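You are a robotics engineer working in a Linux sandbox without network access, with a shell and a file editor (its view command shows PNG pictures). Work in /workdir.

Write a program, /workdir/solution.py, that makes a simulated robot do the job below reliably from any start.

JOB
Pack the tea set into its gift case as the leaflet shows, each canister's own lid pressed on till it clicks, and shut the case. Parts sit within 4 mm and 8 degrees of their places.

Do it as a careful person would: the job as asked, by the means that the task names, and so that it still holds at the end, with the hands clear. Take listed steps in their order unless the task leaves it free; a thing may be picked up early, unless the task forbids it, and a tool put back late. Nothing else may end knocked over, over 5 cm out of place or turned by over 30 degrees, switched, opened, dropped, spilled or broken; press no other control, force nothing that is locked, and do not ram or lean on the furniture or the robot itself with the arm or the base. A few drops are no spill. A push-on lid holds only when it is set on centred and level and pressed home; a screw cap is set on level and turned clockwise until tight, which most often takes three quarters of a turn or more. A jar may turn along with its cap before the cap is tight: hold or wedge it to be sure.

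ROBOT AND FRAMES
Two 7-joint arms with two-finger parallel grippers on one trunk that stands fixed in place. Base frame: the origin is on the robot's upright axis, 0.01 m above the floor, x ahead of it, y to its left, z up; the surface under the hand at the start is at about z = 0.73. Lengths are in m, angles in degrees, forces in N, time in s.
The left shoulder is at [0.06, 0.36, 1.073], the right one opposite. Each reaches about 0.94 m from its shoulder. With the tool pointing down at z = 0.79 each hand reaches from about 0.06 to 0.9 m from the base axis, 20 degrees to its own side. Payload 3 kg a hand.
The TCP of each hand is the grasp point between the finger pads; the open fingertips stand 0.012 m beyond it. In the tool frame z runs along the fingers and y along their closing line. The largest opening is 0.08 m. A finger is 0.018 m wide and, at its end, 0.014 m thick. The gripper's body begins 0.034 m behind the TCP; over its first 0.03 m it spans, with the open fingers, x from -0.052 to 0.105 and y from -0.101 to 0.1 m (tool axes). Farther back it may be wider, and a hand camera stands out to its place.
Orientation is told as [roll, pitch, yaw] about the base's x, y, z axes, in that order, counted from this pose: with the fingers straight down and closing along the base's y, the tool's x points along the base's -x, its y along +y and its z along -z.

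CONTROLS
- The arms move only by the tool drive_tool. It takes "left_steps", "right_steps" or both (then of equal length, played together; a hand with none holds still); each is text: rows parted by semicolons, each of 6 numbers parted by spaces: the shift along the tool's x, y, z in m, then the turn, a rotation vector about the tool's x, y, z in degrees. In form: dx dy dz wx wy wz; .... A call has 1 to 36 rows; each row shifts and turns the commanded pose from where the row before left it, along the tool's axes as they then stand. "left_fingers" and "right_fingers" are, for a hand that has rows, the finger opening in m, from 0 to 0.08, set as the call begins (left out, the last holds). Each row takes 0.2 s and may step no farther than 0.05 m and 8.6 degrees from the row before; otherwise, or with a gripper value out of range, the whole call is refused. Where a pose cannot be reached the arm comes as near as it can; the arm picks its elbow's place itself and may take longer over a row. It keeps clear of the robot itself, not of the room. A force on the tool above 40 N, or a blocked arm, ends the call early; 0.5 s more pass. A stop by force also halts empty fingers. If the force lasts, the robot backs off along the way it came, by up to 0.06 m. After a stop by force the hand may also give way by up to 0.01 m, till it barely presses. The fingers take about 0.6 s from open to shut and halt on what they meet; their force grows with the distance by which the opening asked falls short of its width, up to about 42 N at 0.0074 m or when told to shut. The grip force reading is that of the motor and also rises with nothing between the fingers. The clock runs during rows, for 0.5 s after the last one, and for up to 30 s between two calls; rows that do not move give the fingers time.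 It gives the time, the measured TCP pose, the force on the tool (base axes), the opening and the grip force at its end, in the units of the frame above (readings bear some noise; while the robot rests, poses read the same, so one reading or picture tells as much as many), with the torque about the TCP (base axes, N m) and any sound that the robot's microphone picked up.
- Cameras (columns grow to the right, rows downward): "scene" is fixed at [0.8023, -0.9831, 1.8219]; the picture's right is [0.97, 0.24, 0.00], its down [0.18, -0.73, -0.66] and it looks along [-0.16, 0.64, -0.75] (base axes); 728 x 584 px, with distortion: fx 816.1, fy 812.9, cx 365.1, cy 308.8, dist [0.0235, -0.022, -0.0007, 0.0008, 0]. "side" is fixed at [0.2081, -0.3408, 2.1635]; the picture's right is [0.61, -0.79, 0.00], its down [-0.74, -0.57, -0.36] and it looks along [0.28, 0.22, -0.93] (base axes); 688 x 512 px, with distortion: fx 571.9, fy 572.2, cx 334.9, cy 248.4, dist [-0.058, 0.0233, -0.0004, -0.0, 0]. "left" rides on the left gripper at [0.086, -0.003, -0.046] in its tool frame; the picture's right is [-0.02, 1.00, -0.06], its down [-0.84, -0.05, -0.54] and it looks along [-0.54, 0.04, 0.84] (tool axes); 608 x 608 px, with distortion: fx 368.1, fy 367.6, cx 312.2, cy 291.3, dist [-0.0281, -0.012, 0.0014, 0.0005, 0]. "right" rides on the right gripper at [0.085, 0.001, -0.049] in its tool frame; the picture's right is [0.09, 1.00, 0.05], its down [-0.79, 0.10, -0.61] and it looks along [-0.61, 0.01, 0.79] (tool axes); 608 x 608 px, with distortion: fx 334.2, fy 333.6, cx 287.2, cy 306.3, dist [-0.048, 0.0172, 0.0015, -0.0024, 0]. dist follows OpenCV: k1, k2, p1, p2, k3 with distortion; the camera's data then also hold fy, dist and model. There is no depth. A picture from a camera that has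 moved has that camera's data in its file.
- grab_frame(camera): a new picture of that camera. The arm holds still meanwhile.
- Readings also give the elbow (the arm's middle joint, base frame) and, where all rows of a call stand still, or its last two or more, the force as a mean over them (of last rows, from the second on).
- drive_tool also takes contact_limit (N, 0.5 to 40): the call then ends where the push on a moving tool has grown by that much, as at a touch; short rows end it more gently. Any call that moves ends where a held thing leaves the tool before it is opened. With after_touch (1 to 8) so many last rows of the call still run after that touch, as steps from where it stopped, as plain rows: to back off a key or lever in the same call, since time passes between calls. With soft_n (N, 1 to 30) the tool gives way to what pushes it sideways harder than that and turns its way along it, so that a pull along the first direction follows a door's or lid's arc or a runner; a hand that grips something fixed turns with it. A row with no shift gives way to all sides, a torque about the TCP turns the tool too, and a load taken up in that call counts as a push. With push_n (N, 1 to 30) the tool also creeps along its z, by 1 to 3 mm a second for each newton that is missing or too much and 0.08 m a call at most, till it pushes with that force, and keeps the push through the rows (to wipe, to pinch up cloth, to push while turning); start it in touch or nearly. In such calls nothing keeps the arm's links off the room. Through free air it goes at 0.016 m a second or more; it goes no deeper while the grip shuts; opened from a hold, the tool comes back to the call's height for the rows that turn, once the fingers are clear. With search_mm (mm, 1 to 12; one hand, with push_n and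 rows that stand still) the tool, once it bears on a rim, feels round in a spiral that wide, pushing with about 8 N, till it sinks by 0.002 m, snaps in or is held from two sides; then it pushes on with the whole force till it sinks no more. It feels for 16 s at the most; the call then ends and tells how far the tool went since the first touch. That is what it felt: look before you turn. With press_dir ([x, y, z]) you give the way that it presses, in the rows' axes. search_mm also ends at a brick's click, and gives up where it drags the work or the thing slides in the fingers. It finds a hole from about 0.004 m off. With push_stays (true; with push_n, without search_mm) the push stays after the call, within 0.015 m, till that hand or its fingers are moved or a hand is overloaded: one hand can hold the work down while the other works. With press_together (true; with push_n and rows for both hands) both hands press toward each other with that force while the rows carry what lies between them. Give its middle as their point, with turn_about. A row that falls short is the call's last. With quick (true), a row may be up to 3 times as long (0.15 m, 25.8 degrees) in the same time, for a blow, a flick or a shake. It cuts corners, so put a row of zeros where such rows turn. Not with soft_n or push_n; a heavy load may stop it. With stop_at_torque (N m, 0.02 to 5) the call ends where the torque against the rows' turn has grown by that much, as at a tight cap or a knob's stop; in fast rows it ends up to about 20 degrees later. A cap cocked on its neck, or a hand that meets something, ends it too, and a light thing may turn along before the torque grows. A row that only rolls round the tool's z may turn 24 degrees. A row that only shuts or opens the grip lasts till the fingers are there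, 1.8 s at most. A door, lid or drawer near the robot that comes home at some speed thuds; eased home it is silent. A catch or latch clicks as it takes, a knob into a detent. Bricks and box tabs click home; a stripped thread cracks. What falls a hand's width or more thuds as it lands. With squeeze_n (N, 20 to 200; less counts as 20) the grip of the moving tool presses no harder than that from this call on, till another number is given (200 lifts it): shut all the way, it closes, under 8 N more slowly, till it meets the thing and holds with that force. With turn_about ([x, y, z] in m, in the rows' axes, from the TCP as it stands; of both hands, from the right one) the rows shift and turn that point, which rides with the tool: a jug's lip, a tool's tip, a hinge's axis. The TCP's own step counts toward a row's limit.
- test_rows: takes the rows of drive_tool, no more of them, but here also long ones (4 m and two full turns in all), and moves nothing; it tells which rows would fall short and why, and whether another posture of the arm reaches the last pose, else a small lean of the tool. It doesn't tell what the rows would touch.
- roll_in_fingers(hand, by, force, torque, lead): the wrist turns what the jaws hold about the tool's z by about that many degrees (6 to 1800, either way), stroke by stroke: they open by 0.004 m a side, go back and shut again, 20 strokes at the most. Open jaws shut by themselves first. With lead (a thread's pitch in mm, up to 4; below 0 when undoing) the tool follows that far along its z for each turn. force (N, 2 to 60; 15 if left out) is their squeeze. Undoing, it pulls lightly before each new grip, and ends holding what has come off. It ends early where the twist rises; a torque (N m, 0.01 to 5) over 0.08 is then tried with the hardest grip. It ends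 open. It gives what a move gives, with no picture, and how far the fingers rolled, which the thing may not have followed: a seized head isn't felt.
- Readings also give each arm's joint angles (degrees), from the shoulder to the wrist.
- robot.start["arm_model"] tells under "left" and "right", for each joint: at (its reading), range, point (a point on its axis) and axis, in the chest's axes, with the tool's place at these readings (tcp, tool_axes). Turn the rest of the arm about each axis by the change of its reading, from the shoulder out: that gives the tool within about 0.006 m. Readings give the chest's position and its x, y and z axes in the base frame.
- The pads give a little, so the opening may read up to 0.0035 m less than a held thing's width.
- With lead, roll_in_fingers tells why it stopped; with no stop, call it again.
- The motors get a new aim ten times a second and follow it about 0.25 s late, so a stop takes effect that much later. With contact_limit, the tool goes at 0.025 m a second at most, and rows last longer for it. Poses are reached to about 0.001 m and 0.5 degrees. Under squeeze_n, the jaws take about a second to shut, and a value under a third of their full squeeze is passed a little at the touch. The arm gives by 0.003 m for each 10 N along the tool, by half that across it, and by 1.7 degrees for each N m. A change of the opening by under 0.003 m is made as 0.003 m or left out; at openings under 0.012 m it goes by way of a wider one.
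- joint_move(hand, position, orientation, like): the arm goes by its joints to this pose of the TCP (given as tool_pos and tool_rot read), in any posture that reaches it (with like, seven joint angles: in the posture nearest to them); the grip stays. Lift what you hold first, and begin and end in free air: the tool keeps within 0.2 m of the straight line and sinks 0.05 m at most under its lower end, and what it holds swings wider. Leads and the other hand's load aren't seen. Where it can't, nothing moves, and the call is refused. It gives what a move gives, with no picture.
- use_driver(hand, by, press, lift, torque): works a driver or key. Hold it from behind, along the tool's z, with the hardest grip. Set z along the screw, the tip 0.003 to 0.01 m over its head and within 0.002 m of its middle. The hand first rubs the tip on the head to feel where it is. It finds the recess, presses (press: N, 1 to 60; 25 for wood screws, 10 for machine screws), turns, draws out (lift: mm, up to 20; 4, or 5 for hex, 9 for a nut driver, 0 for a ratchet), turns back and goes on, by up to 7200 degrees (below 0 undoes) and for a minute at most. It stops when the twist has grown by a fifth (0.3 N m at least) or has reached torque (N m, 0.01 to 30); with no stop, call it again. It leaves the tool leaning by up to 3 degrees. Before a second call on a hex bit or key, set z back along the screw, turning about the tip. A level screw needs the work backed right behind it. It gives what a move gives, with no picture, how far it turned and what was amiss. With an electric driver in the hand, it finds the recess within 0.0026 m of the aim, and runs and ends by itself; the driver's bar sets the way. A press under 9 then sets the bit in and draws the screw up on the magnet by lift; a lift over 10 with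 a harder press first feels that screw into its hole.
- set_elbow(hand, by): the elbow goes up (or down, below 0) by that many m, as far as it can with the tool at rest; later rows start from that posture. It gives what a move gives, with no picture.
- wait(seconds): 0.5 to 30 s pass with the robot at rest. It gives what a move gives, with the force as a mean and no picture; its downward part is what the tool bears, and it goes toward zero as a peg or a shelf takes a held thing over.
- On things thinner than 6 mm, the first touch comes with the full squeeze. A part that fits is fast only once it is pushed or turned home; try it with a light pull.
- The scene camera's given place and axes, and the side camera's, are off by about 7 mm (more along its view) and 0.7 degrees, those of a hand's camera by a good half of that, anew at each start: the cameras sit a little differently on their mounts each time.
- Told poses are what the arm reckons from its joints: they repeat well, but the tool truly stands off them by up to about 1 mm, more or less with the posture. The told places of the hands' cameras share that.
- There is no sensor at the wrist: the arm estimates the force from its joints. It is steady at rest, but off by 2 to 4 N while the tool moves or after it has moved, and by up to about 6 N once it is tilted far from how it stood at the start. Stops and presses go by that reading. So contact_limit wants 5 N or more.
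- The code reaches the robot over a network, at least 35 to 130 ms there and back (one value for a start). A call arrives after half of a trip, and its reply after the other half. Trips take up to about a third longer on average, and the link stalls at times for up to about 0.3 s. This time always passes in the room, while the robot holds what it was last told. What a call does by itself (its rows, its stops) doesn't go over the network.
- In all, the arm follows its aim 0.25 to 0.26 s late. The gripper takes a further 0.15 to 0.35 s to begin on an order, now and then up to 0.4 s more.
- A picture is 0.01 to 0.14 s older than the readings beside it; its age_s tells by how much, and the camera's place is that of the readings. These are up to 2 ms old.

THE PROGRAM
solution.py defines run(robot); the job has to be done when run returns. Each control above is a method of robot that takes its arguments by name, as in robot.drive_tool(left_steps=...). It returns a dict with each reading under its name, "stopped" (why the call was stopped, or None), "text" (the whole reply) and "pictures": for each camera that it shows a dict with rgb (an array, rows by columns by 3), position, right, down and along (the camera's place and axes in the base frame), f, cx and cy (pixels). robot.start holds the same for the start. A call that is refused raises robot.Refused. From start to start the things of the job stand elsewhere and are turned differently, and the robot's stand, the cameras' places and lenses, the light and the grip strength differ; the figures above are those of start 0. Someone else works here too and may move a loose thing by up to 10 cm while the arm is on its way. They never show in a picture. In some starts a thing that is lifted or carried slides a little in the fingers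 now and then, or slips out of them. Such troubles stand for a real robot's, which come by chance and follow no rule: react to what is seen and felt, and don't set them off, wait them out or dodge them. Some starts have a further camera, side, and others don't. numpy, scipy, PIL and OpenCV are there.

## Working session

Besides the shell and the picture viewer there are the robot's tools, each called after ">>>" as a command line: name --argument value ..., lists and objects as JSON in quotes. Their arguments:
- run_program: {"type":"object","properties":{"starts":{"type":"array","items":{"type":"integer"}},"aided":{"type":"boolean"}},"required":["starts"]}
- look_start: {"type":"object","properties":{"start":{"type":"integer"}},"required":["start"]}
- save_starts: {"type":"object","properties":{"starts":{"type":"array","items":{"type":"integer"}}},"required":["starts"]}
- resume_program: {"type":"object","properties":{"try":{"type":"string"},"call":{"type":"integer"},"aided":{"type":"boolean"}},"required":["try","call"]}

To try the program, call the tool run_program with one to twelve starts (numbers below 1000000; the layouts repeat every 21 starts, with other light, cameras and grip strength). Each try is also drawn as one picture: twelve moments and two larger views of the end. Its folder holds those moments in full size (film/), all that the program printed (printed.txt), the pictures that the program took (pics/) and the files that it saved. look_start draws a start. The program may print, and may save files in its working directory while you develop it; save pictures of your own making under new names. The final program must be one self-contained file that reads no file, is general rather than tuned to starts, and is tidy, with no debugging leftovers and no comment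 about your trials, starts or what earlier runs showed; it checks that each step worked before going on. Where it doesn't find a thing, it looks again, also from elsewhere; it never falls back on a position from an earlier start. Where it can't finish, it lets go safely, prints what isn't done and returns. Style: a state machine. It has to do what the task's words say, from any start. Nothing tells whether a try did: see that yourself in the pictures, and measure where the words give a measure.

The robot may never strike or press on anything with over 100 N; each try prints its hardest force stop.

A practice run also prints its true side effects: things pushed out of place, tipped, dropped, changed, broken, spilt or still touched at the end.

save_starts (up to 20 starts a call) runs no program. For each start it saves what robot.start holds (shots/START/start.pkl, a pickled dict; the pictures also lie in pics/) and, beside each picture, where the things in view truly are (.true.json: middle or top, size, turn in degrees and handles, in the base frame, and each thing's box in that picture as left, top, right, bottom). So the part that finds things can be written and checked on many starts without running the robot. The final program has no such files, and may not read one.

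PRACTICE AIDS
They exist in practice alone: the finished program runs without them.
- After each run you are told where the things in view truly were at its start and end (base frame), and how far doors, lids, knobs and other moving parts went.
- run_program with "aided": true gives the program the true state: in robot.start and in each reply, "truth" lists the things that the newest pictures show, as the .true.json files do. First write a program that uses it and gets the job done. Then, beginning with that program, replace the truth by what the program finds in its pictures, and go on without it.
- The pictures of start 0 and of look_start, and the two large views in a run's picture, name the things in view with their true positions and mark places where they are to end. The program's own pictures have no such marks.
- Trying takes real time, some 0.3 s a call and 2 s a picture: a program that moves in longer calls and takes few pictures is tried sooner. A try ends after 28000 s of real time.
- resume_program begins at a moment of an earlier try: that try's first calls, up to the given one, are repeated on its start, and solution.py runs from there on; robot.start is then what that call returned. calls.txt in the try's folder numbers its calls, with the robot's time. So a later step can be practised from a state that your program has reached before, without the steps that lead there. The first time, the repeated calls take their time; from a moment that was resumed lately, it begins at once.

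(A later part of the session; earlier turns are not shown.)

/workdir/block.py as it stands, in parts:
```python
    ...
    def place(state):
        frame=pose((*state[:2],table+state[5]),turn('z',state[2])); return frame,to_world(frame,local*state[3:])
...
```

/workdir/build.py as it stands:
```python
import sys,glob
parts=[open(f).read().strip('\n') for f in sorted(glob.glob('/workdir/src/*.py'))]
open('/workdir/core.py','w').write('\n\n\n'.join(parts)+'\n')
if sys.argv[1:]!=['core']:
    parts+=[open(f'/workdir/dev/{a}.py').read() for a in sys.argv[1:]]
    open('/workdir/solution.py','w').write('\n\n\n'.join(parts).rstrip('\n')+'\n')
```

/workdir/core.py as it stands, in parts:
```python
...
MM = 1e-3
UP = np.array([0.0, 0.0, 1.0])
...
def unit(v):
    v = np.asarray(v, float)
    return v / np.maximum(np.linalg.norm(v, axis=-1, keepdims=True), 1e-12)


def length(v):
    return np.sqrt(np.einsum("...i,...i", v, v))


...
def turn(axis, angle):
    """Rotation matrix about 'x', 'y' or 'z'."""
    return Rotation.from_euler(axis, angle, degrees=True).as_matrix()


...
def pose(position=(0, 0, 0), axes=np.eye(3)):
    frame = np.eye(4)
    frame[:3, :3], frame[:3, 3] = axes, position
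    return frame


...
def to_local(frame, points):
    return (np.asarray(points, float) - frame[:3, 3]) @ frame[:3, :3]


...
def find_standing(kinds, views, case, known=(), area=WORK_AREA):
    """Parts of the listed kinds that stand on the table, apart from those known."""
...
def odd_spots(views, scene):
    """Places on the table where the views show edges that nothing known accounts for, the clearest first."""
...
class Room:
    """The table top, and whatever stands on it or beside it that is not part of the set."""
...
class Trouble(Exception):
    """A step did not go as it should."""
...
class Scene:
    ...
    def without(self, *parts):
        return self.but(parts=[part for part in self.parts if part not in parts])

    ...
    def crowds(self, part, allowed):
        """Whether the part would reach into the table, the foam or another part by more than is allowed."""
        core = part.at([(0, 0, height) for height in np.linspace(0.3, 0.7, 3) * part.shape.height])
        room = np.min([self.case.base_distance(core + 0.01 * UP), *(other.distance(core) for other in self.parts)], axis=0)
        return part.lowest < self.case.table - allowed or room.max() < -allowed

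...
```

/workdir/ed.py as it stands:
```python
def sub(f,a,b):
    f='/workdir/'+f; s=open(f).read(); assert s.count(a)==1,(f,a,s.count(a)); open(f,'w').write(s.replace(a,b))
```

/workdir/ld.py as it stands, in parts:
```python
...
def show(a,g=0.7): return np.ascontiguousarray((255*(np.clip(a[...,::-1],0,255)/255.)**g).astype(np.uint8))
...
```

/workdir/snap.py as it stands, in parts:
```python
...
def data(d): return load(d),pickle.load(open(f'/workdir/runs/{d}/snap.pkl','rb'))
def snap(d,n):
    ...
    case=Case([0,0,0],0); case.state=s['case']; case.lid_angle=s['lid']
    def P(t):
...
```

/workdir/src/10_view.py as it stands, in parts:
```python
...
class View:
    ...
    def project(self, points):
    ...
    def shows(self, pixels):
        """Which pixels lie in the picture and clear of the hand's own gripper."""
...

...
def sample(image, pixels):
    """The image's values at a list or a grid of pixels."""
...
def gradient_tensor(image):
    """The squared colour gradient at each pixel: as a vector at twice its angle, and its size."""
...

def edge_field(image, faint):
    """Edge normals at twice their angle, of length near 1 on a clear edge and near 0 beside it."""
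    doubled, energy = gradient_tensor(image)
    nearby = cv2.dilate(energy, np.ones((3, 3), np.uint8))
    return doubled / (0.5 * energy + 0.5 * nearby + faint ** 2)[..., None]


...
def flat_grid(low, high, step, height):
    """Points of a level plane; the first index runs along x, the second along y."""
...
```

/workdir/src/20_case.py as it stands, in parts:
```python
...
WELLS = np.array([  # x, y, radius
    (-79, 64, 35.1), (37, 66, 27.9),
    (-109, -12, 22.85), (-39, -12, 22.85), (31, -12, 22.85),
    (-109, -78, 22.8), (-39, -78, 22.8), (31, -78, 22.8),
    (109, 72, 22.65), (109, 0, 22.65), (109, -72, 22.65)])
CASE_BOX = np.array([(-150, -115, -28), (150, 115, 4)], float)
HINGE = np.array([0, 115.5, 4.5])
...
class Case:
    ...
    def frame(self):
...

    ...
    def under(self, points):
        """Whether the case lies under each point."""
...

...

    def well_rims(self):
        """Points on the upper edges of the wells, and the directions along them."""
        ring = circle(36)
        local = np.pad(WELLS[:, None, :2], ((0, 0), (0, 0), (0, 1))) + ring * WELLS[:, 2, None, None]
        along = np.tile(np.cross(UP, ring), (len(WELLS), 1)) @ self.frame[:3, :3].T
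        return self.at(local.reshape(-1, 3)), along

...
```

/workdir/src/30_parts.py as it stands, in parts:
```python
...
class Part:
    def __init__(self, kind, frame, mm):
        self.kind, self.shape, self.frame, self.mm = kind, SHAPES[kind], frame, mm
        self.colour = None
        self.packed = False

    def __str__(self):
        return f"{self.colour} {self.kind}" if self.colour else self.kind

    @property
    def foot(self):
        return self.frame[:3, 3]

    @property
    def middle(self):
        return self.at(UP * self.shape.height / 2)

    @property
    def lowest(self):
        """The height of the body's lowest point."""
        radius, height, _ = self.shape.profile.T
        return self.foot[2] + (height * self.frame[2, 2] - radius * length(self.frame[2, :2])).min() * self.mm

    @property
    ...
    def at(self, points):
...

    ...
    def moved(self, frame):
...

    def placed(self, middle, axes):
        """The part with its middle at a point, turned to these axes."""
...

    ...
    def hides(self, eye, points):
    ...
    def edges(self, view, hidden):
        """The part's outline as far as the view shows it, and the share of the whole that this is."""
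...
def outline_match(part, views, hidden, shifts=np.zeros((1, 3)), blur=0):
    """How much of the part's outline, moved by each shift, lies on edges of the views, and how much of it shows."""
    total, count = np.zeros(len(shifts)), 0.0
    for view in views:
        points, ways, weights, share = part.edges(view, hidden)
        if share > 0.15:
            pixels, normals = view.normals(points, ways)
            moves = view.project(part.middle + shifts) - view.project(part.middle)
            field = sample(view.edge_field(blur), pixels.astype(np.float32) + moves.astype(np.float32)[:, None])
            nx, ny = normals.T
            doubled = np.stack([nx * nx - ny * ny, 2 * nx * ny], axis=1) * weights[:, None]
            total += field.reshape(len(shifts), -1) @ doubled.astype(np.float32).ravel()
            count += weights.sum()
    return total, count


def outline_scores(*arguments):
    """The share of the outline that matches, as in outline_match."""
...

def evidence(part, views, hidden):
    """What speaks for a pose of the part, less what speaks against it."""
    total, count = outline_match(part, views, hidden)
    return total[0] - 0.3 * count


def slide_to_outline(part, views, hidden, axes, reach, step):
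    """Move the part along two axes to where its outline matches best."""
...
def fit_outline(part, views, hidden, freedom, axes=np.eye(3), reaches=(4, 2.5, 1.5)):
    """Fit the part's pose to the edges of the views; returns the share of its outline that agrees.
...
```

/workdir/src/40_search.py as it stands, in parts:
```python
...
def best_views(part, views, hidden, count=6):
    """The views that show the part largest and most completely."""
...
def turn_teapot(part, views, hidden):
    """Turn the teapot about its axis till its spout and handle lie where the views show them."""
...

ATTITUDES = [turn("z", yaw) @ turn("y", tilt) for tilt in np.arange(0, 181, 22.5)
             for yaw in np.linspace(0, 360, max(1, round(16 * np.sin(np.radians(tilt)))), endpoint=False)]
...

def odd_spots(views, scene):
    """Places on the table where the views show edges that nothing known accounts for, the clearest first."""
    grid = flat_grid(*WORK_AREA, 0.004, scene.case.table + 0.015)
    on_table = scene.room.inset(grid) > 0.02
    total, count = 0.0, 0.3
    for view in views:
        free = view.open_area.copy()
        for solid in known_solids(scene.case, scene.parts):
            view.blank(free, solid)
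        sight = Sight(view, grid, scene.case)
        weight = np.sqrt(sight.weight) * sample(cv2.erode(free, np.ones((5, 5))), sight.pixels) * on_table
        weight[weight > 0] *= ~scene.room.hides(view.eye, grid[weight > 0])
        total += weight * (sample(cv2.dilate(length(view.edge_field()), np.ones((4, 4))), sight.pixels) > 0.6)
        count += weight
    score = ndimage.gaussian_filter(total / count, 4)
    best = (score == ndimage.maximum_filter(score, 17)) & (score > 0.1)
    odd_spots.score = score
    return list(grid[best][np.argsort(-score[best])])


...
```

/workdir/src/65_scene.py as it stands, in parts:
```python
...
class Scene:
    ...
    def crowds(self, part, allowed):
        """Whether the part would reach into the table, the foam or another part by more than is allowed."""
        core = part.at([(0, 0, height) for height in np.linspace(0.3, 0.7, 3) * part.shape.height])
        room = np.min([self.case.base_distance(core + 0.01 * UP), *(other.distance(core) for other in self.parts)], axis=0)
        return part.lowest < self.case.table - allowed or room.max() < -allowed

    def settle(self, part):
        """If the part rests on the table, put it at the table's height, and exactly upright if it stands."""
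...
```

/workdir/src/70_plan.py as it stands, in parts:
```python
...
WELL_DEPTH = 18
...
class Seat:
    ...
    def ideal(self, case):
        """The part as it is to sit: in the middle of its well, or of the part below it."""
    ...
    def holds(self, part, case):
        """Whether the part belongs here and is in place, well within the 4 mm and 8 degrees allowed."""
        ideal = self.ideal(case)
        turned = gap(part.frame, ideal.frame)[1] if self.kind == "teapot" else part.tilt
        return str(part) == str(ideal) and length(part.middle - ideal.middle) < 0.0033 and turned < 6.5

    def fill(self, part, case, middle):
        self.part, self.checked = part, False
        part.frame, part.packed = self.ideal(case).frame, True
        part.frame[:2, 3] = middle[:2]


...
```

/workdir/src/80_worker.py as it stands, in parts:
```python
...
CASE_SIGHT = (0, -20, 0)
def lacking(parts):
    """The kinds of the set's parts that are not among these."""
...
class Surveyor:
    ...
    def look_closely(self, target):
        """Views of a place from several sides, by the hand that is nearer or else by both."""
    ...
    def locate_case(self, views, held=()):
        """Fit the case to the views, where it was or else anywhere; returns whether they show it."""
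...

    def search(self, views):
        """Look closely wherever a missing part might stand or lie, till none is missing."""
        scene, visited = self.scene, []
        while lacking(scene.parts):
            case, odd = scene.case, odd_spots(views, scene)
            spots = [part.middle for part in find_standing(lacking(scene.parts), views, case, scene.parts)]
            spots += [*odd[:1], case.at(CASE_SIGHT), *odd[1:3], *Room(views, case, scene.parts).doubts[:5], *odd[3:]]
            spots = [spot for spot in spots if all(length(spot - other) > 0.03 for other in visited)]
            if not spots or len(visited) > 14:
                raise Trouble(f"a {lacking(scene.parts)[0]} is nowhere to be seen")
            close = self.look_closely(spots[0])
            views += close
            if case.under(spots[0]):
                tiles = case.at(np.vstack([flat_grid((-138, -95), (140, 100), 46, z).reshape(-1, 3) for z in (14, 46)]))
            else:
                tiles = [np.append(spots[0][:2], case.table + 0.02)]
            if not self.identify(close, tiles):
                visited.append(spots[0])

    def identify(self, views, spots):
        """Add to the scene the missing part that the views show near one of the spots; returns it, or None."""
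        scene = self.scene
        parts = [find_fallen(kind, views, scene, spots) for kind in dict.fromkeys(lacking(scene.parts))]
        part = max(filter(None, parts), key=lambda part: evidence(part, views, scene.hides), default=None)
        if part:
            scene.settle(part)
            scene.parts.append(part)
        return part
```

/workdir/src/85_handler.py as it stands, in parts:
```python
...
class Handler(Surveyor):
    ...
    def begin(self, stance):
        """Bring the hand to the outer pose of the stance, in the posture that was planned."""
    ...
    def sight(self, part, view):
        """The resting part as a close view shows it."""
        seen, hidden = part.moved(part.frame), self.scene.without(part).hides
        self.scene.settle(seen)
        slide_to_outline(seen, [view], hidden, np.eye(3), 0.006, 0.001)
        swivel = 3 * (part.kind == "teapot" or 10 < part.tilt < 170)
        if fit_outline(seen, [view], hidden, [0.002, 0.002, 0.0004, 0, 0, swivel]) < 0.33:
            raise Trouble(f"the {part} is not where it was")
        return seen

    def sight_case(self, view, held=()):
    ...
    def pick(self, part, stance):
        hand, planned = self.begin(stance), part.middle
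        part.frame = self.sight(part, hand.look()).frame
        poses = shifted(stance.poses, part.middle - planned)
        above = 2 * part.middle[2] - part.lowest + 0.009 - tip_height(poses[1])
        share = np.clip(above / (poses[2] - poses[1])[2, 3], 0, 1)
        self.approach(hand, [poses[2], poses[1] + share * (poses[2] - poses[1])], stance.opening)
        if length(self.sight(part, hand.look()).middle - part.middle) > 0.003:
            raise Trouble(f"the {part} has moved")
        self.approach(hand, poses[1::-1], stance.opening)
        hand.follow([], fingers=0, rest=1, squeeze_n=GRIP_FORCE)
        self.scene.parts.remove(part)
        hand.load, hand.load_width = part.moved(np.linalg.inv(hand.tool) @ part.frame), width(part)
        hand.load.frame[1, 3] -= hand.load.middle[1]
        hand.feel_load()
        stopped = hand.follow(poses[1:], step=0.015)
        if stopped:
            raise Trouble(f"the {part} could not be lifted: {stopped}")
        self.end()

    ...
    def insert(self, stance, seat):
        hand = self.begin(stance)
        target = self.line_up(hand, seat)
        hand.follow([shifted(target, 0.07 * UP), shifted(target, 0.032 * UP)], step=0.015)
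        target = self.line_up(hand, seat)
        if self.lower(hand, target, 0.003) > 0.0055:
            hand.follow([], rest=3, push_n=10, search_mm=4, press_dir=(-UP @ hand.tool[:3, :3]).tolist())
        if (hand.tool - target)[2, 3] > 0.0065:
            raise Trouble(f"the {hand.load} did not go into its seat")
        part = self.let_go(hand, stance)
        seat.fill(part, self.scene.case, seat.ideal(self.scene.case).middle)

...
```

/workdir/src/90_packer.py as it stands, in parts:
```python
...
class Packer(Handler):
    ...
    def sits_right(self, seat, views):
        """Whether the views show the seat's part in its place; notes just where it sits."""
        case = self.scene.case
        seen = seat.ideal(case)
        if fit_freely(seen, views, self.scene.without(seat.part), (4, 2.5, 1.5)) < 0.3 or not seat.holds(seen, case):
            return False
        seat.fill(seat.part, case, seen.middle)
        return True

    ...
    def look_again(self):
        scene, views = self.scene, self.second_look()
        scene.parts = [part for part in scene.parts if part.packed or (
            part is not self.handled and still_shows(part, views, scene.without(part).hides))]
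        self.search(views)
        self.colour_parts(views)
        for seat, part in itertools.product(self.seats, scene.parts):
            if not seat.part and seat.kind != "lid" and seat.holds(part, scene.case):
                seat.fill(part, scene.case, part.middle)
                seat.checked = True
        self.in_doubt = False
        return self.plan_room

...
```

```bash
cd /workdir && cp -r src bak/c6 && python3 - <<'E'
from ed import sub
import re
s=open('src/40_search.py').read()
a=s.index('ATTITUDES = ['); b=s.index('def odd_spots')
new='''def attitudes(step):
    """Axes that point z in all directions, about so many degrees apart."""
    return [turn("z", yaw) @ turn("y", tilt) for tilt in np.arange(0, 181, step)
            for yaw in np.linspace(0, 360, max(1, round(360 / step * np.sin(np.radians(tilt)))), endpoint=False)]


def fit_freely(part, views, scene, reaches=(6, 4, 2.5, 1.5)):
    """Fit the part's place and tilt to views from several sides."""
    for reach in reaches:
        agreeing = fit_outline(part, views, scene.hides, [0.004] * 3 + [12, 12, 5 * (part.kind == "teapot")],
                               part.frame[:3, :3], (reach,))
    return agreeing


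def rough_poses(model, spot, views, scene, angle, reach, step):
    """The model near the spot, in each attitude where it matches best; the best matches first."""
    shifts = np.array(list(itertools.product(np.arange(-reach, reach + step / 2, step), repeat=3)))
    showing, poses = best_views(model.placed(spot, np.eye(3)), views, scene.case.behind_lid, 4), []
    for axes in attitudes(angle):
        part = model.placed(spot, axes)
        possible = shifts[part.lowest + shifts[:, 2] > scene.case.table - step]
        if len(possible):
            scores = outline_scores(part, showing, nothing_hides, possible, round(step / MM))
            poses.append((scores.max(), model.placed(spot + possible[scores.argmax()], axes)))
    return [part for _, part in sorted(poses, key=lambda found: -found[0]) if not scene.crowds(part, 0.008)]


def find_fallen(kind, views, scene, spot):
    """Poses in which a part of this kind might stand or lie near the spot."""
    case = scene.case
    model = Part(kind, pose(), case.mm)
    guesses = rough_poses(model, spot, views, scene, 22.5, 0.024, 0.004)[:8]
    if guesses:
        middle = np.median([part.middle for part in guesses], axis=0)
        guesses += rough_poses(model, middle, views, scene, 9, 0.01, 0.002)[:12]
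    guesses += [model.moved(pose(foot)) for foot in case.well_floors() if length((foot - spot)[:2]) < 0.03]
    for part in guesses:
        fit_freely(part, views, scene, (4, 2.5, 1.5))
        if kind == "teapot":
            turn_teapot(part, views, scene.hides)
    return [part for part in guesses if not scene.crowds(part, 0.003)]


class Background:
    """The edges of the wells and of the known parts, and which of them the views fail to show."""

    def __init__(self, views, scene):
        self.views, self.scene, self.edges = views, scene, []
        for view in views:
            rims, along = scene.case.well_rims()
            seen = view.shows(view.project(rims)) & ~scene.hides(view.eye, rims)
            outlines = [part.edges(view, scene.without(part).hides)[:3] for part in scene.parts]
            points, ways, weights = map(np.concatenate, zip((rims[seen], along[seen], np.ones(seen.sum())), *outlines))
            pixels, normals = view.normals(points, ways)
            match = np.max([(sample(view.edge_field(), pixels + normals * offset) * doubled(normals)).sum(axis=1)
                            for offset in np.linspace(-1.5, 1.5, 5)], axis=0)
            self.edges.append((view.eye, points, weights * (0.5 - match)))

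    def evidence(self, part):
        """What speaks for a further part in this pose, less what speaks against it."""
        total, count = outline_match(part, self.views, self.scene.hides)
        screened = sum(lack[part.hides(eye, points)].sum() for eye, points, lack in self.edges)
        return total[0] - 0.3 * count + min(screened, 0.3 * screened)

    def gaps(self):
        """Places over the case where something seems to screen the known edges, the clearest first."""
        grid = self.scene.case.at(np.stack([flat_grid(*CASE_BOX[:, :2], 6, z) for z in range(0, 70, 8)]))
        score = 0
        for eye, points, lack in self.edges:
            inside = np.sqrt(1 - (0.017 / length(grid - eye)) ** 2)[..., None]
            score += np.array([(unit(layer - eye) @ unit(points - eye).T > cone) @ lack for layer, cone in zip(grid, inside)])
        best = (score == ndimage.maximum_filter(score, 9)) & (score > 3)
        self.score = np.sort(score[best])[::-1]
        return list(grid[best][np.argsort(-score[best])])


'''
s=s[:a]+new+s[b:]
open('src/40_search.py','w').write(s)
sub('src/30_parts.py','''            nx, ny = normals.T
            doubled = np.stack([nx * nx - ny * ny, 2 * nx * ny], axis=1) * weights[:, None]
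            total += field.reshape(len(shifts), -1) @ doubled.astype(np.float32).ravel()
''','''            total += field.reshape(len(shifts), -1) @ (doubled(normals) * weights[:, None]).astype(np.float32).ravel()
''')
sub('src/30_parts.py','''def evidence(part, views, hidden):
    """What speaks for a pose of the part, less what speaks against it."""
    total, count = outline_match(part, views, hidden)
    return total[0] - 0.3 * count


''','')
sub('src/10_view.py','''def edge_field(image, faint):''','''def doubled(normals):
    """Unit vectors at twice their angle."""
    x, y = normals.T
    return np.stack([x * x - y * y, 2 * x * y], axis=1)


def edge_field(image, faint):''')
sub('src/10_view.py','''    doubled, energy = gradient_tensor(image)
    nearby = cv2.dilate(energy, np.ones((3, 3), np.uint8))
    return doubled /''','''    squared, energy = gradient_tensor(image)
    nearby = cv2.dilate(energy, np.ones((3, 3), np.uint8))
    return squared /''')
sub('src/20_case.py','''    def well_rims(self):''','''    def well_floors(self):
        return self.at(WELLS * (1, 1, 0) - UP * WELL_DEPTH)

    def well_rims(self):''')
E
grep -n "WELL_DEPTH" src/*.py | head; sed -n 60,229p src/70_plan.py
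```

```text
src/20_case.py:91:        return self.at(WELLS * (1, 1, 0) - UP * WELL_DEPTH)
src/70_plan.py:218:WELL_DEPTH = 18
src/70_plan.py:235:        self.spot = np.array([*WELLS[well, :2], height - WELL_DEPTH])
    able = (length(ways[..., :3, 3] - 0.2 * ways[..., :3, 2] - arm.shoulder) < 0.82).all(axis=1)
    for k in range(ways.shape[1]):
        if able.any():
            postures[able, k], able[able.copy()] = (arm.solve(ways[able, k], postures[able, k - 1]) if k
                                                    else arm.natural(ways[able, 0]))
    return postures, able


def effort(arm, postures, tools, gaps):
    """A cost for working in these postures; infinite where the hand has no room."""
    slack = arm.slack(postures.reshape(-1, 7)).reshape(postures.shape[:2]).min(axis=1)
    lean = np.degrees(np.arccos(np.clip(-tools[:, 2, 2], -1, 1)))
    shun = sum(3 * np.exp(-2 * (((tools - tool) * (1, 1, 1, 10)) ** 2).sum(axis=(1, 2))) for tool in arm.shunned)
    return np.where(gaps > 0.001, 0.025 * lean + 2 * np.exp(-gaps / 0.005) + np.exp(-slack / 8) + shun
                    + length(tools[:, :3, 3] - arm.shoulder) + 0.05 * np.abs(postures[:, 0, [2, 4, 6]]).sum(axis=1),
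                    np.inf)


def stances(scene, hand, poses, opening, targets=(), from_above=False):
    """A stance for each tool pose at which the fingers, so far open, are to take or leave a part."""
    rise, back = (0.07, 0.015) if from_above or scene.case.under(poses[0, :3, 3]) else (0.015, 0.065)
    ways = np.stack([shifted(poses, UP * up - away * poses[:, :3, 2]) for up, away in (
        (0, 0), (rise / 2, 0), (rise, 0), (rise, back / 2), (rise, back))], axis=1)
    opening = min(0.08, opening)
    postures, able = trace(hand.arm, ways)
    gaps = np.where(able, 1.0, 0.0)
    for k in (0, 4, 2, 1 if rise > back else 3):
        left = gaps > 0.001
        if left.any():
            gaps[left] = np.minimum(gaps[left], scene.clearance(hand, postures[left, k], opening, targets))
    costs = effort(hand.arm, postures, poses, np.maximum(gaps, 0))
    return [Stance(hand, way[::2], joints[-1], cost, opening) for way, joints, cost in zip(ways, postures, costs)]


PICK_PLAY, RELEASE_PLAY = 0.014, 0.006


def plan_pick(scene, part):
    """The best way to take the part from where it is; None if there is none."""
    for manner in [righting_grips] if part.tilt > FALLEN else [plain_grips, long_reaches]:
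        best = cheapest(stance for hand in scene.hands for stance in manner(scene.without(part), hand, part))
        if best:
            return best
    return None


def plain_grips(scene, hand, part, pitches=PITCHES, play=PICK_PLAY):
    return stances(scene, hand, grip_poses(part, pitches), width(part) + play, [part])


def upright_pitch(axis):
    """The pitch of the tool at which a held part with this axis in the tool's frame is upright."""
    return np.degrees(np.arctan2(axis[0], -axis[2]))


def righting_grips(scene, hand, part):
    """Stances for a fallen part; they cost less the nearer to upright the hand can turn it afterwards."""
    axis = part.frame[:3, 2]
    yaws, rolls = (YAWS, [0]) if part.tilt > 170 else (heading(axis) + np.array([0, 180]), [0, 0.25, -0.25])
    poses = []
    for waist, yaw, pitch, roll in itertools.product(WAISTS[part.kind], yaws, [-27, *PITCHES], rolls):
        tool = pose(part.at(UP * waist), spin(roll * axis)) @ pads_at(4 * MM * UP, yaw, pitch)
        lift = max(0.0, min(part.lowest, scene.ground(part.middle)) + 1.5 * MM - tip_height(tool))
        if lift < 3 * MM:
            poses.append(shifted(tool, lift * UP))
    for stance in stances(scene, hand, np.array(poses), width(part) + PICK_PLAY, [part]) if poses else ():
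        pitch = upright_pitch(axis @ stance.poses[0][:3, :3])
        stance.cost += 0.1 * max(0, pitch - 60, -34 - pitch)
        yield stance


def long_reaches(scene, hand, part):
    """Stances for a part far out: the hand lies flat and stands to one side, so that a finger draws it in."""
    outward = (part.foot - hand.arm.shoulder) @ part.frame[:3, :3]
    if 0.78 < length(outward[:2]) < 0.96:
        poses = grip_poses(part, np.array([50, 57, 63, 69]), heading(-outward) + np.arange(-50, 51, 2.5))
        poses = shifted(poses, UP * min(6, 0.2 * (part.shape.height - GRIPS[part.kind][0])) * MM)
        for aside in np.array([-1, -0.7, 0, 0.7, 1]) * min(0.02, 0.037 - width(part) / 2):
            for from_above in (False, True):
                for stance in stances(scene, hand, poses @ pose((0, aside, 0)), 0.08, [part], from_above):
                    stance.cost += 1 + 50 * abs(aside)
                    yield stance


def blockers(scene, part):
    """The loose parts that have to go before a hand can get at this one; none if that wouldn't help."""
    near = [other for other in scene.parts if not other.packed and 0 < length(other.foot - part.foot) < 0.25]
    if not plan_pick(scene.without(*near), part):
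        return []
    for other in sorted(near, key=lambda other: -length(other.foot - part.foot)):
        fewer = [each for each in near if each is not other]
        if plan_pick(scene.without(*fewer), part):
            near = fewer
    return near


def plan_transfer(scene, part, seated):
    """The best way to take the part such that the same grip can seat it; None if there is none."""
    found = []
    for hand in scene.hands if part.tilt < 1 else ():
        picks = np.reshape(plain_grips(scene.without(part), hand, part, PITCHES[:5]), (-1, len(YAWS)))
        rows = [k for k, row in enumerate(picks) if cheapest(row)]
        if rows:
            puts = plain_grips(scene.without(part), hand, seated, PITCHES[rows], RELEASE_PLAY)
            costs = np.reshape([put.cost for put in puts], (len(rows), -1))
            if part.kind != "teapot":
                costs[:] = costs.min(axis=1, keepdims=True)
            for pick, cost in zip(picks[rows].ravel(), costs.ravel()):
                pick.cost += cost
                found.append(pick)
    return cheapest(found)


def plan_insertion(scene, hand, seated):
    """The best way to bring the part that the hand holds to its seat; None if there is none."""
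    frames = seated.frame[None] if seated.kind == "teapot" else turned_about_axis(seated.frame)
    return cheapest(stances(scene, hand, frames @ np.linalg.inv(hand.load.frame), hand.load_width + RELEASE_PLAY))


def plan_set_down(scene, hand, spot):
    """The best way to put the held part on the table, as near to upright as can be; None if there is none."""
    wanted = upright_pitch(hand.load.frame[:3, 2])
    for pitch in dict.fromkeys(np.clip(wanted, 34 - limit, limit) for limit in (70, 66, 63, 60, 57, 53, 46)):
        tool = tool_pose((0, 0, 0), 0, pitch)
        part = hand.load.moved(tool @ hand.load.frame)
        tool = shifted(tool, -np.append(part.middle[:2], min(part.lowest, tip_height(tool) - 1.5 * MM)))
        best = cheapest(stances(scene, hand, turned_about_axis(pose(spot)) @ tool, hand.load_width + PICK_PLAY))
        if best:
            return best
    return None


def spare_spots(scene, hand, track, shunned):
    """Roomy places on the table for what the hand holds, off the case's track, the best first."""
    spots = flat_grid(*WORK_AREA, 0.015, scene.case.table).reshape(-1, 3)
    reach = length((spots - hand.arm.shoulder)[:, :2])
    spots = spots[(scene.room.inset(spots) > 0.07) & (reach > 0.33) & (reach < 0.76) & (spots[:, 0] > 0.28)]
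    cases = [scene.case.moved(frame) for frame in (scene.case.frame, *track)]
    on_its_side = abs(upright_pitch(hand.load.frame[:3, 2]) - 20) > 60
    span = (hand.load.shape.span + 15 * on_its_side) * hand.load.mm
    to_case = np.min([np.minimum(case.base_distance(spots), case.distance(spots + 0.05 * UP)) for case in cases], axis=0)
    to_lid = np.min([case.distance(spots + z * UP) for case in (cases[0], cases[-1]) for z in (0.1, 0.2, 0.28)], axis=0)
    to_room, to_any = scene.room.distance(spots), scene.distance(spots + 0.01 * UP)
    shoulders = np.array([length((spots - each.arm.shoulder)[:, :2]) for each in scene.hands])
    costs = (8 * np.maximum(0, 0.16 - to_lid) + 4 * np.maximum(0, 0.15 - to_room)
             + 12 * np.maximum(0, span + 0.06 - to_any) + 0.5 * length(spots - hand.tool[:3, 3])
             + np.clip(shoulders.max(axis=0) - 0.72, 0, 0.1) * 2)
    costs[(to_case < span + 0.035) | (to_any < span + 0.022) | (shoulders.min(axis=0) < 0.3)] = np.inf
    for part in shunned:
        costs += 10 * np.maximum(0, 0.2 - length(spots - part.foot))
    while np.isfinite(costs.min(initial=np.inf)):
        spot = spots[costs.argmin()]
        costs[length(spots - spot) < 0.05] = np.inf
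        yield spot


# ---------------------------------------------------------------- planning for the case

WELL_DEPTH = 18
# The leaflet's steps; in each, the kinds of part, their wells, and the height of their foot above the floor there.
LEAFLET = [[("beaker", [1], 0), ("teapot", [0], 0)], [("strainer", [1], 36), ("clay lid", [0], 41)],
           [("cup", [2, 3, 4, 5, 6, 7], 0)], [("canister", [8, 9, 10], 0)], [("lid", [8, 9, 10], 47.5)]]
# Where the case can be pinched, between two wells or a well and the outside: x, y, the hand's yaw, the wells.
PINCHES = [(*WELLS[[a, b], :2].mean(axis=0), heading(WELLS[a] - WELLS[b]) + 90, {a, b})
           for a, b in [(2, 3), (3, 4), (5, 6), (6, 7), (2, 5), (3, 6), (4, 7), (8, 9), (9, 10)]]
PINCHES += [(140, WELLS[well, 1], 90, {well}) for well in (8, 9, 10)]
TAB_GRIP = np.array([0, -245, 21])
PINCH_OPENING, TAB_OPENING = 0.04, 0.072
```

```bash
cd /workdir && python3 - <<'E'
from ed import sub
sub('src/70_plan.py','WELL_DEPTH = 18\n','')
sub('src/20_case.py','CASE_BOX = np','WELL_DEPTH = 18\nCASE_BOX = np')
s=open('src/80_worker.py').read()
a=s.index('    def search(self')
s=s[:a]+'''    def search(self, views):
        """Look closely wherever a missing part might stand or lie, till none is missing."""
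        scene, visited = self.scene, []
        while lacking(scene.parts):
            case, odd = scene.case, odd_spots(views, scene)
            standing = [part.middle for part in find_standing(lacking(scene.parts), views, case, scene.parts)]
            spots = [*odd[:1], *standing, case.at(CASE_SIGHT), *odd[1:3], *Room(views, case, scene.parts).doubts[:5], *odd[3:]]
            spots = [spot for spot in spots if all(length(spot - other) > 0.03 for other in visited)]
            if not spots or len(visited) > 14:
                raise Trouble(f"a {lacking(scene.parts)[0]} is nowhere to be seen")
            close = self.look_closely(spots[0])
            views += close
            if not self.identify(close, spots[0]):
                visited.append(spots[0])

    def identify(self, views, place):
        """Add to the scene the missing part that the views show at a place on the table or in the case, and return it."""
        scene = self.scene
        if scene.case.under(place):
            self.locate_case(views)
        known = Background(views, scene)
        spots = known.gaps()[:3] if scene.case.under(place) else [np.append(place[:2], scene.case.table + 0.02)]
        parts = [part for kind in dict.fromkeys(lacking(scene.parts)) for spot in spots
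                 for part in find_fallen(kind, views, scene, spot)]
        part = max(parts, key=known.evidence, default=None)
        if not part or known.evidence(part) < 18:
            return None
        scene.settle(part)
        scene.parts.append(part)
        return part
'''
open('src/80_worker.py','w').write(s)
sub('src/65_scene.py','''        return part.lowest < self.case.table - allowed or room.max() < -allowed
''','''        return (part.lowest < self.case.table - allowed or room.max() < -allowed
                or any(length(part.middle - other.middle) < 0.019 for other in self.parts))
''')
sub('src/30_parts.py','''    @property
    def lowest(self):''','''    @property
    def crown(self):
        """The middle of the rim or top by which it is seen best."""
        return self.at(UP * self.shape.top[0])

    @property
    def lowest(self):''')
sub('src/70_plan.py','''        return str(part) == str(ideal) and length(part.middle - ideal.middle) < 0.0033 and turned < 6.5
''','''        return (str(part) == str(ideal) and length(part.crown - ideal.crown) < 0.0033
                and turned < (15 if self.kind == "cup" else 6.5))  # a cup mirrors the foam: only its rim shows well
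''')
sub('src/70_plan.py','''    def fill(self, part, case, middle):''','''    def fill(self, part, case, crown):''')
sub('src/70_plan.py','part.frame[:2, 3] = middle[:2]\n','part.frame[:2, 3] = crown[:2]\n')
sub('src/90_packer.py','seat.fill(seat.part, case, seen.middle)','seat.fill(seat.part, case, seen.crown)')
sub('src/90_packer.py','seat.fill(part, scene.case, part.middle)','seat.fill(part, scene.case, part.crown)')
sub('src/85_handler.py','seat.ideal(self.scene.case).middle)','seat.ideal(self.scene.case).crown)')
sub('src/85_handler.py','''        seen, hidden = part.moved(part.frame), self.scene.without(part).hides
        self.scene.settle(seen)
        slide_to_outline(seen, [view], hidden, np.eye(3), 0.006, 0.001)
        swivel = 3 * (part.kind == "teapot" or 10 < part.tilt < 170)
        if fit_outline(seen, [view], hidden, [0.002, 0.002, 0.0004, 0, 0, swivel]) < 0.33:
            raise Trouble(f"the {part} is not where it was")
        return seen
''','''        trials, hidden = [part.moved(part.frame), part.moved(part.frame)], self.scene.without(part).hides
        slide_to_outline(trials[1], [view], hidden, np.eye(3), 0.006, 0.001)
        swivel = 3 * (part.kind == "teapot" or 10 < part.tilt < 170)
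        agreeing = [fit_outline(trial, [view], hidden, [0.002, 0.002, 0.0004, 0, 0, swivel]) for trial in trials]
        if max(agreeing) < 0.33:
            raise Trouble(f"the {part} is not where it was")
        return trials[np.argmax(agreeing)]
''')
sub('src/85_handler.py','''        hand, planned = self.begin(stance), part.middle
''','''        hand, planned = self.begin(stance), part.middle
        self.scene.settle(part)
''')
E
python3 build.py core; cat > t3.py <<'E'
from snap import *
import time,sys
np.set_printoptions(precision=1)
def tru(v,p):
    T=[t for t in v.truth if 'case' not in t['name']]; t=min(T,key=lambda t:length(t['centre']-p.middle)); return t['name'],(t['centre']-p.middle)*1e3,t['tilt']
def test(run,ns,kinds,drop=None,spot=None,top=2):
    V=[snap(run,n)[0] for n in ns]; s=snap(run,ns[-1])[1]
    if drop: s=s.without(*drop(s))
    t=time.time(); B=Background(V,s)
    spots=[np.array([*spot,s.case.table+.02])] if spot is not None else B.gaps()[:3]
    if spot is None: print('gaps',B.score[:5],[to_local(s.case.frame,x)/s.case.mm for x in spots],round(time.time()-t,1))
    for k in kinds:
        t=time.time(); P=[p for x in spots for p in find_fallen(k,V,s,x)]; P=sorted([(B.evidence(p),i,p) for i,p in enumerate(P)],reverse=True)
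        shown=[]
        for e,_,p in P:
            if len(shown)<top and all(length(p.middle-q.middle)>.004 or abs(p.frame[:3,2]@q.frame[:3,2])<.95 or abs(p.tilt-q.tilt)>20 for q in shown):
                shown.append(p); print('  ',k,'ev %.0f sc %.2f tilt %.0f'%(e,outline_scores(p,V,s.hides)[0],p.tilt),*tru(V[-1],p),'%.0fs'%(time.time()-t))
if __name__=='__main__':
    test('018_start15',(434,437,440,442),['cup','lid','canister','strainer'],spot=(.686,-.422))
    R=(342,344,346,348)
    pk=lambda s,k:[p for p in s.parts if p.kind==k and p.packed]
    test('018_start13',R,['cup'],lambda s:[pk(s,'cup')[2]])
    test('018_start13',R,['cup','lid','strainer','clay lid'],top=1)
    test('018_start13',R,['strainer'],lambda s:pk(s,'strainer'))
    test('018_start13',R,['clay lid'],lambda s:pk(s,'clay lid'))
E
python3 t3.py
```

```text
   cup ev 94 sc 0.59 tilt 81 green tasting cup [-0.1  0.5  0.4] 81 5s
   cup ev -9 sc 0.26 tilt 153 green tasting cup [ 3.3 -0.2 -5.1] 81 5s
   lid ev 1 sc 0.29 tilt 10 green tasting cup [ 0.6 -4.   2.1] 81 5s
   lid ev -3 sc 0.28 tilt 20 green tasting cup [ 0.3 -4.2  2.6] 81 5s
   canister ev -31 sc 0.22 tilt 128 green tasting cup [-1.9  5.9 -6.6] 81 7s
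   canister ev -33 sc 0.20 tilt 162 green tasting cup [-3.8 -6.2 -8.3] 81 7s
   strainer ev -18 sc 0.25 tilt 153 green tasting cup [ 0.6 -1.7 -3.3] 81 6s
   strainer ev -23 sc 0.23 tilt 134 green tasting cup [ 1.  -1.3 -4.3] 81 6s
gaps [] [] 0.2
gaps [] [] 0.2
gaps [15.] [array([24., 65., 56.])] 0.2
   strainer ev 205 sc 0.75 tilt 0 tea strainer [ 0.3  0.1 -0.2] 0 9s
   strainer ev 55 sc 0.44 tilt 18 tea strainer [-0.3  3.6  3.1] 0 9s
gaps [66.2] [array([-78.,  47.,  64.])] 0.2
   clay lid ev 127 sc 0.57 tilt 0 small clay lid [-0.3  0.2  0.3] 0 8s
   clay lid ev 66 sc 0.45 tilt 175 small clay lid [0.3 0.4 7.7] 0 8s
```

```bash
cd /workdir && python3 - <<'E'
from ed import sub
sub('src/40_search.py','''def find_fallen(kind, views, scene, spot):
    """Poses in which a part of this kind might stand or lie near the spot."""
    case = scene.case
    model = Part(kind, pose(), case.mm)
    guesses = rough_poses(model, spot, views, scene, 22.5, 0.024, 0.004)[:8]
    if guesses:
        middle = np.median([part.middle for part in guesses], axis=0)
        guesses += rough_poses(model, middle, views, scene, 9, 0.01, 0.002)[:12]
    guesses += [model.moved(pose(foot)) for foot in case.well_floors() if length((foot - spot)[:2]) < 0.03]
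''','''def find_fallen(kind, views, scene, spots, feet):
    """Poses in which a part of this kind might lie near one of the spots, or stand at one of the feet."""
    model = Part(kind, pose(), scene.case.mm)
    guesses = [part for part in map(model.moved, map(pose, feet)) if not scene.crowds(part, 0.008)]
    for spot in spots:
        rough = rough_poses(model, spot, views, scene, 22.5, 0.024, 0.004)[:8]
        if rough:
            middle = np.median([part.middle for part in rough], axis=0)
            guesses += rough + rough_poses(model, middle, views, scene, 9, 0.01, 0.002)[:12]
''')
sub('src/40_search.py','''            inside = np.sqrt(1 - (0.017 / length(grid - eye)) ** 2)[..., None]
            score += np.array([(unit(layer - eye) @ unit(points - eye).T > cone) @ lack for layer, cone in zip(grid, inside)])
''','''            cones = np.cos(0.02 / length(grid - eye))[..., None]
            score += np.array([(rays @ unit(points - eye).T > cone) @ lack for rays, cone in zip(unit(grid - eye), cones)])
''')
sub('src/40_search.py','range(0, 70, 8)','range(8, 70, 8)')
sub('src/80_worker.py','''        if scene.case.under(place):
            self.locate_case(views)
        known = Background(views, scene)
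        spots = known.gaps()[:3] if scene.case.under(place) else [np.append(place[:2], scene.case.table + 0.02)]
        parts = [part for kind in dict.fromkeys(lacking(scene.parts)) for spot in spots
                 for part in find_fallen(kind, views, scene, spot)]
''','''        in_case = scene.case.under(place) and self.locate_case(views)
        known, spots, feet = Background(views, scene), [np.append(place[:2], scene.case.table + 0.02)], []
        if in_case:
            spots, feet = known.gaps()[:3], scene.case.well_floors()
        parts = [part for kind in dict.fromkeys(lacking(scene.parts))
                 for part in find_fallen(kind, views, scene, spots, feet)]
''')
sub('t3.py',"P=[p for x in spots for p in find_fallen(k,V,s,x)]","P=find_fallen(k,V,s,spots,s.case.well_floors() if spot is None else [])")
sub('t3.py',"    test('018_start15',(434","    #test('018_start15',(434")
E
python3 build.py core; cat >> t3.py <<'E'
    for run in ('018_start14','018_start15'):
        log,S=data(run); rev=[int(l.split()[0]) for l in open(f'runs/{run}/out.txt') if ' sits ' in l]
        for n in sorted(set(rev)):
            R=[m for m in S if n-9<m<=n and S[m]['fr']=='look_at']; print(run,R)
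            test(run,R,['cup','lid','canister','clay lid'],top=1)
E
python3 t3.py
```

```text
Still running in the background as job /tmp/bash_jobs.1000/f4c4fa616e97 (pid 5212).
```

```bash
sleep 200; cat /tmp/bash_jobs.1000/f4c4fa616e97/stdout /tmp/bash_jobs.1000/f4c4fa616e97/stderr; ls /tmp/bash_jobs.1000/f4c4fa616e97/
```

```text
gaps [] [] 0.2
   cup ev 66 sc 0.55 tilt 8 white tasting cup [ 2.  -0.5  2.2] 0 0s
   cup ev -23 sc 0.16 tilt 4 green serving beaker [60.2 40.3  6.3] 0 0s
gaps [] [] 0.2
   cup ev -23 sc 0.16 tilt 4 green serving beaker [60.2 40.3  6.3] 0 0s
   lid ev 0 sc 0.00 tilt 0 green tasting cup [65.3 43.6 12.1] 0 0s
   strainer ev -56 sc 0.10 tilt 4 green serving beaker [60.1 44.  14.6] 0 0s
   clay lid ev 0 sc 0.00 tilt 20 green tasting cup [66.5 43.3 12.5] 0 0s
gaps [15.8] [array([42., 53., 64.])] 0.2
   strainer ev 205 sc 0.75 tilt 0 tea strainer [ 0.3  0.1 -0.2] 0 9s
   strainer ev 17 sc 0.33 tilt 138 tea strainer [  4.4  -4.2 -12. ] 0 9s
gaps [76.5] [array([-78.,  59.,  48.])] 0.1
   clay lid ev 126 sc 0.57 tilt 0 small clay lid [-0.3  0.2  0.3] 0 8s
   clay lid ev 31 sc 0.33 tilt 172 small clay lid [-1.   0.4  7.9] 0 8s
018_start14 [120, 122, 124, 127]
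gaps [4.2 3.6 3.5] [array([78., 71., 64.]), array([-150.,   65.,   16.]), array([-108.,   83.,   48.])] 0.1
   cup ev -4 sc 0.27 tilt 133 small clay teapot [ 93.2 -22.    0.3] 0 19s
   lid ev 17 sc 0.39 tilt 116 small clay teapot [ -4.4 -28.  -31.7] 0 18s
   canister ev -6 sc 0.14 tilt 90 small clay teapot [ 38.  -46.8   9.8] 0 21s
   clay lid ev 10 sc 0.39 tilt 138 small clay teapot [ 38.3 -43.6  14.9] 0 21s
018_start14 [182, 184, 186, 189]
gaps [5.5 4. ] [array([-72.,  -1.,  64.]), array([-144.,   53.,    8.])] 0.1
   cup ev 2 sc 0.29 tilt 85 small clay teapot [56.4  7.2 14.3] 0 13s
   lid ev 13 sc 0.38 tilt 133 small clay teapot [65.  -1.1 12.2] 0 15s
   canister ev 3 sc 0.30 tilt 109 small clay teapot [52.9  3.8  9.3] 0 14s
   clay lid ev 5 sc 0.32 tilt 121 small clay teapot [59.8 -8.3  8.6] 0 17s
018_start14 [526, 528, 530, 533]
gaps [3.8] [array([-150.,   65.,   16.])] 0.2
   cup ev -1 sc 0.26 tilt 67 small clay teapot [43.8 -3.4  9.9] 0 6s
   lid ev 10 sc 0.35 tilt 125 small clay teapot [ 60.8 -11.    8.2] 0 6s
   canister ev -25 sc 0.13 tilt 42 small clay teapot [ 81.4 -31.2  -5.1] 0 5s
   clay lid ev 9 sc 0.48 tilt 161 small clay teapot [ 38.8 -48.3  18.5] 0 6s
018_start14 [582, 584, 586, 589]
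gaps [4.8 3.6] [array([-150.,   71.,    8.]), array([-126.,  113.,   16.])] 0.2
   cup ev 18 sc 0.57 tilt 93 small clay teapot [ 24.1 -35.7  11.5] 0 9s
   lid ev 9 sc 0.47 tilt 75 small clay teapot [ 21.1 -80.7 -11.6] 0 10s
   canister ev 11 sc 0.42 tilt 101 small clay teapot [  9.4 -75.2 -13.3] 0 13s
   clay lid ev 16 sc 0.47 tilt 137 small clay teapot [ 35.3 -50.3  17.7] 0 12s
018_start14 [678, 680, 682, 685]
gaps [7.7 5.2 4.8 3. ] [array([-144.,   53.,    8.]), array([84., 41., 32.]), array([-120.,  107.,   24.])] 0.2
   cup ev 13 sc 0.41 tilt 150 small clay teapot [ 25.4 -31.8   5.6] 0 17s
   lid ev 26 sc 0.41 tilt 117 white tasting cup [  1.5 -42.3 -29.3] 0 19s
   canister ev 20 sc 0.49 tilt 90 small clay teapot [49.   6.9  9.4] 0 18s
   clay lid ev 14 sc 0.42 tilt 148 small clay teapot [ 27.9 -31.9  -2. ] 0 25s
018_start15 [223, 225, 227, 229]
gaps [6.2 4.7] [array([78., 47., 64.]), array([-108.,   65.,   64.])] 0.1
   cup ev -12 sc 0.23 tilt 64 green serving beaker [ 58.6  -5.7 -60.6] 0 12s
   lid ev 0 sc 0.00 tilt 0 green serving beaker [  98.3 -120.5   19.4] 0 15s
   canister ev -32 sc 0.13 tilt 63 green serving beaker [ 55.1 -10.  -57.4] 0 15s
   clay lid ev -11 sc 0.08 tilt 11 green serving beaker [ 84.1 -47.6  17.4] 0 15s
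018_start15 [270, 272, 274, 276]
gaps [6.8 6.6 6.4 3.1] [array([-30.,  71.,   8.]), array([ 84., 113.,  64.]), array([72., 29., 64.])] 0.1
   cup ev -3 sc 0.23 tilt 46 tea strainer [ 53.1  75.4 -51.4] 0 19s
   lid ev 14 sc 0.35 tilt 124 tea strainer [51.8 39.2 -2.7] 0 24s
   canister ev 2 sc 0.28 tilt 134 tea strainer [58.  80.3 -3.1] 0 28s
   clay lid ev 0 sc 0.00 tilt 3 green serving beaker [ 86.  -48.6  20.3] 0 30s
018_start15 [588, 590, 592, 594]
gaps [33.4 29.4  3.7] [array([ 30., -13.,  56.]), array([-48., -73.,  24.]), array([-150.,   71.,   16.])] 0.2
   cup ev 10 sc 0.38 tilt 153 small clay teapot [-40.8  17.5   5. ] 0 24s
   lid ev 8 sc 0.33 tilt 39 white tasting cup [-74.8  48.1   6.3] 0 24s
   canister ev 9 sc 0.35 tilt 106 small clay teapot [-41.6  17.3   7.6] 0 26s
   clay lid ev 13 sc 0.41 tilt 136 small clay teapot [-59.   23.3  16.7] 0 30s
018_start15 [709, 711, 713, 715]
gaps [5.8 3.8 3.7] [array([-42.,  41.,  24.]), array([-30.,  77.,   8.]), array([-150.,   71.,   16.])] 0.2
   cup ev 18 sc 0.49 tilt 97 small clay teapot [-39.1  14.6  10. ] 0 21s
   lid ev 40 sc 0.40 tilt 55 small clay lid [46.8 42.3  1.9] 0 20s
   canister ev 12 sc 0.38 tilt 102 small clay teapot [-43.8  20.1  11. ] 0 21s
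   clay lid ev 12 sc 0.42 tilt 149 small clay teapot [-59.7  23.8  12.9] 0 25s
018_start15 [772, 774, 776, 778]
gaps [4.1] [array([-42.,  41.,  24.])] 0.2
   cup ev -69 sc 0.16 tilt 159 small clay lid [ 19.2 -11.4   2.7] 0 7s
   lid ev -43 sc 0.12 tilt 112 small clay teapot [ 18.4 -22.3 -12.5] 0 8s
   canister ev -57 sc 0.06 tilt 114 white tasting cup [-4.2 26.9  0.7] 0 9s
   clay lid ev -71 sc 0.18 tilt 152 small clay lid [18.4 -4.8 -8.9] 0 9s
018_start15 [890, 892, 894, 896]
gaps [4.9 3.4] [array([-42.,  29.,  32.]), array([-150.,   71.,   16.])] 0.2
   cup ev 18 sc 0.48 tilt 114 small clay teapot [-35.   12.3   3.9] 0 13s
   lid ev 14 sc 0.44 tilt 15 small clay teapot [-54.1  11.5  11.7] 0 15s
   canister ev 6 sc 0.33 tilt 115 small clay teapot [-41.8  10.9   7. ] 0 15s
   clay lid ev 14 sc 0.40 tilt 149 small clay teapot [-56.4  17.4  12. ] 0 15s
pid
rc
stderr
stdout
waiter
```

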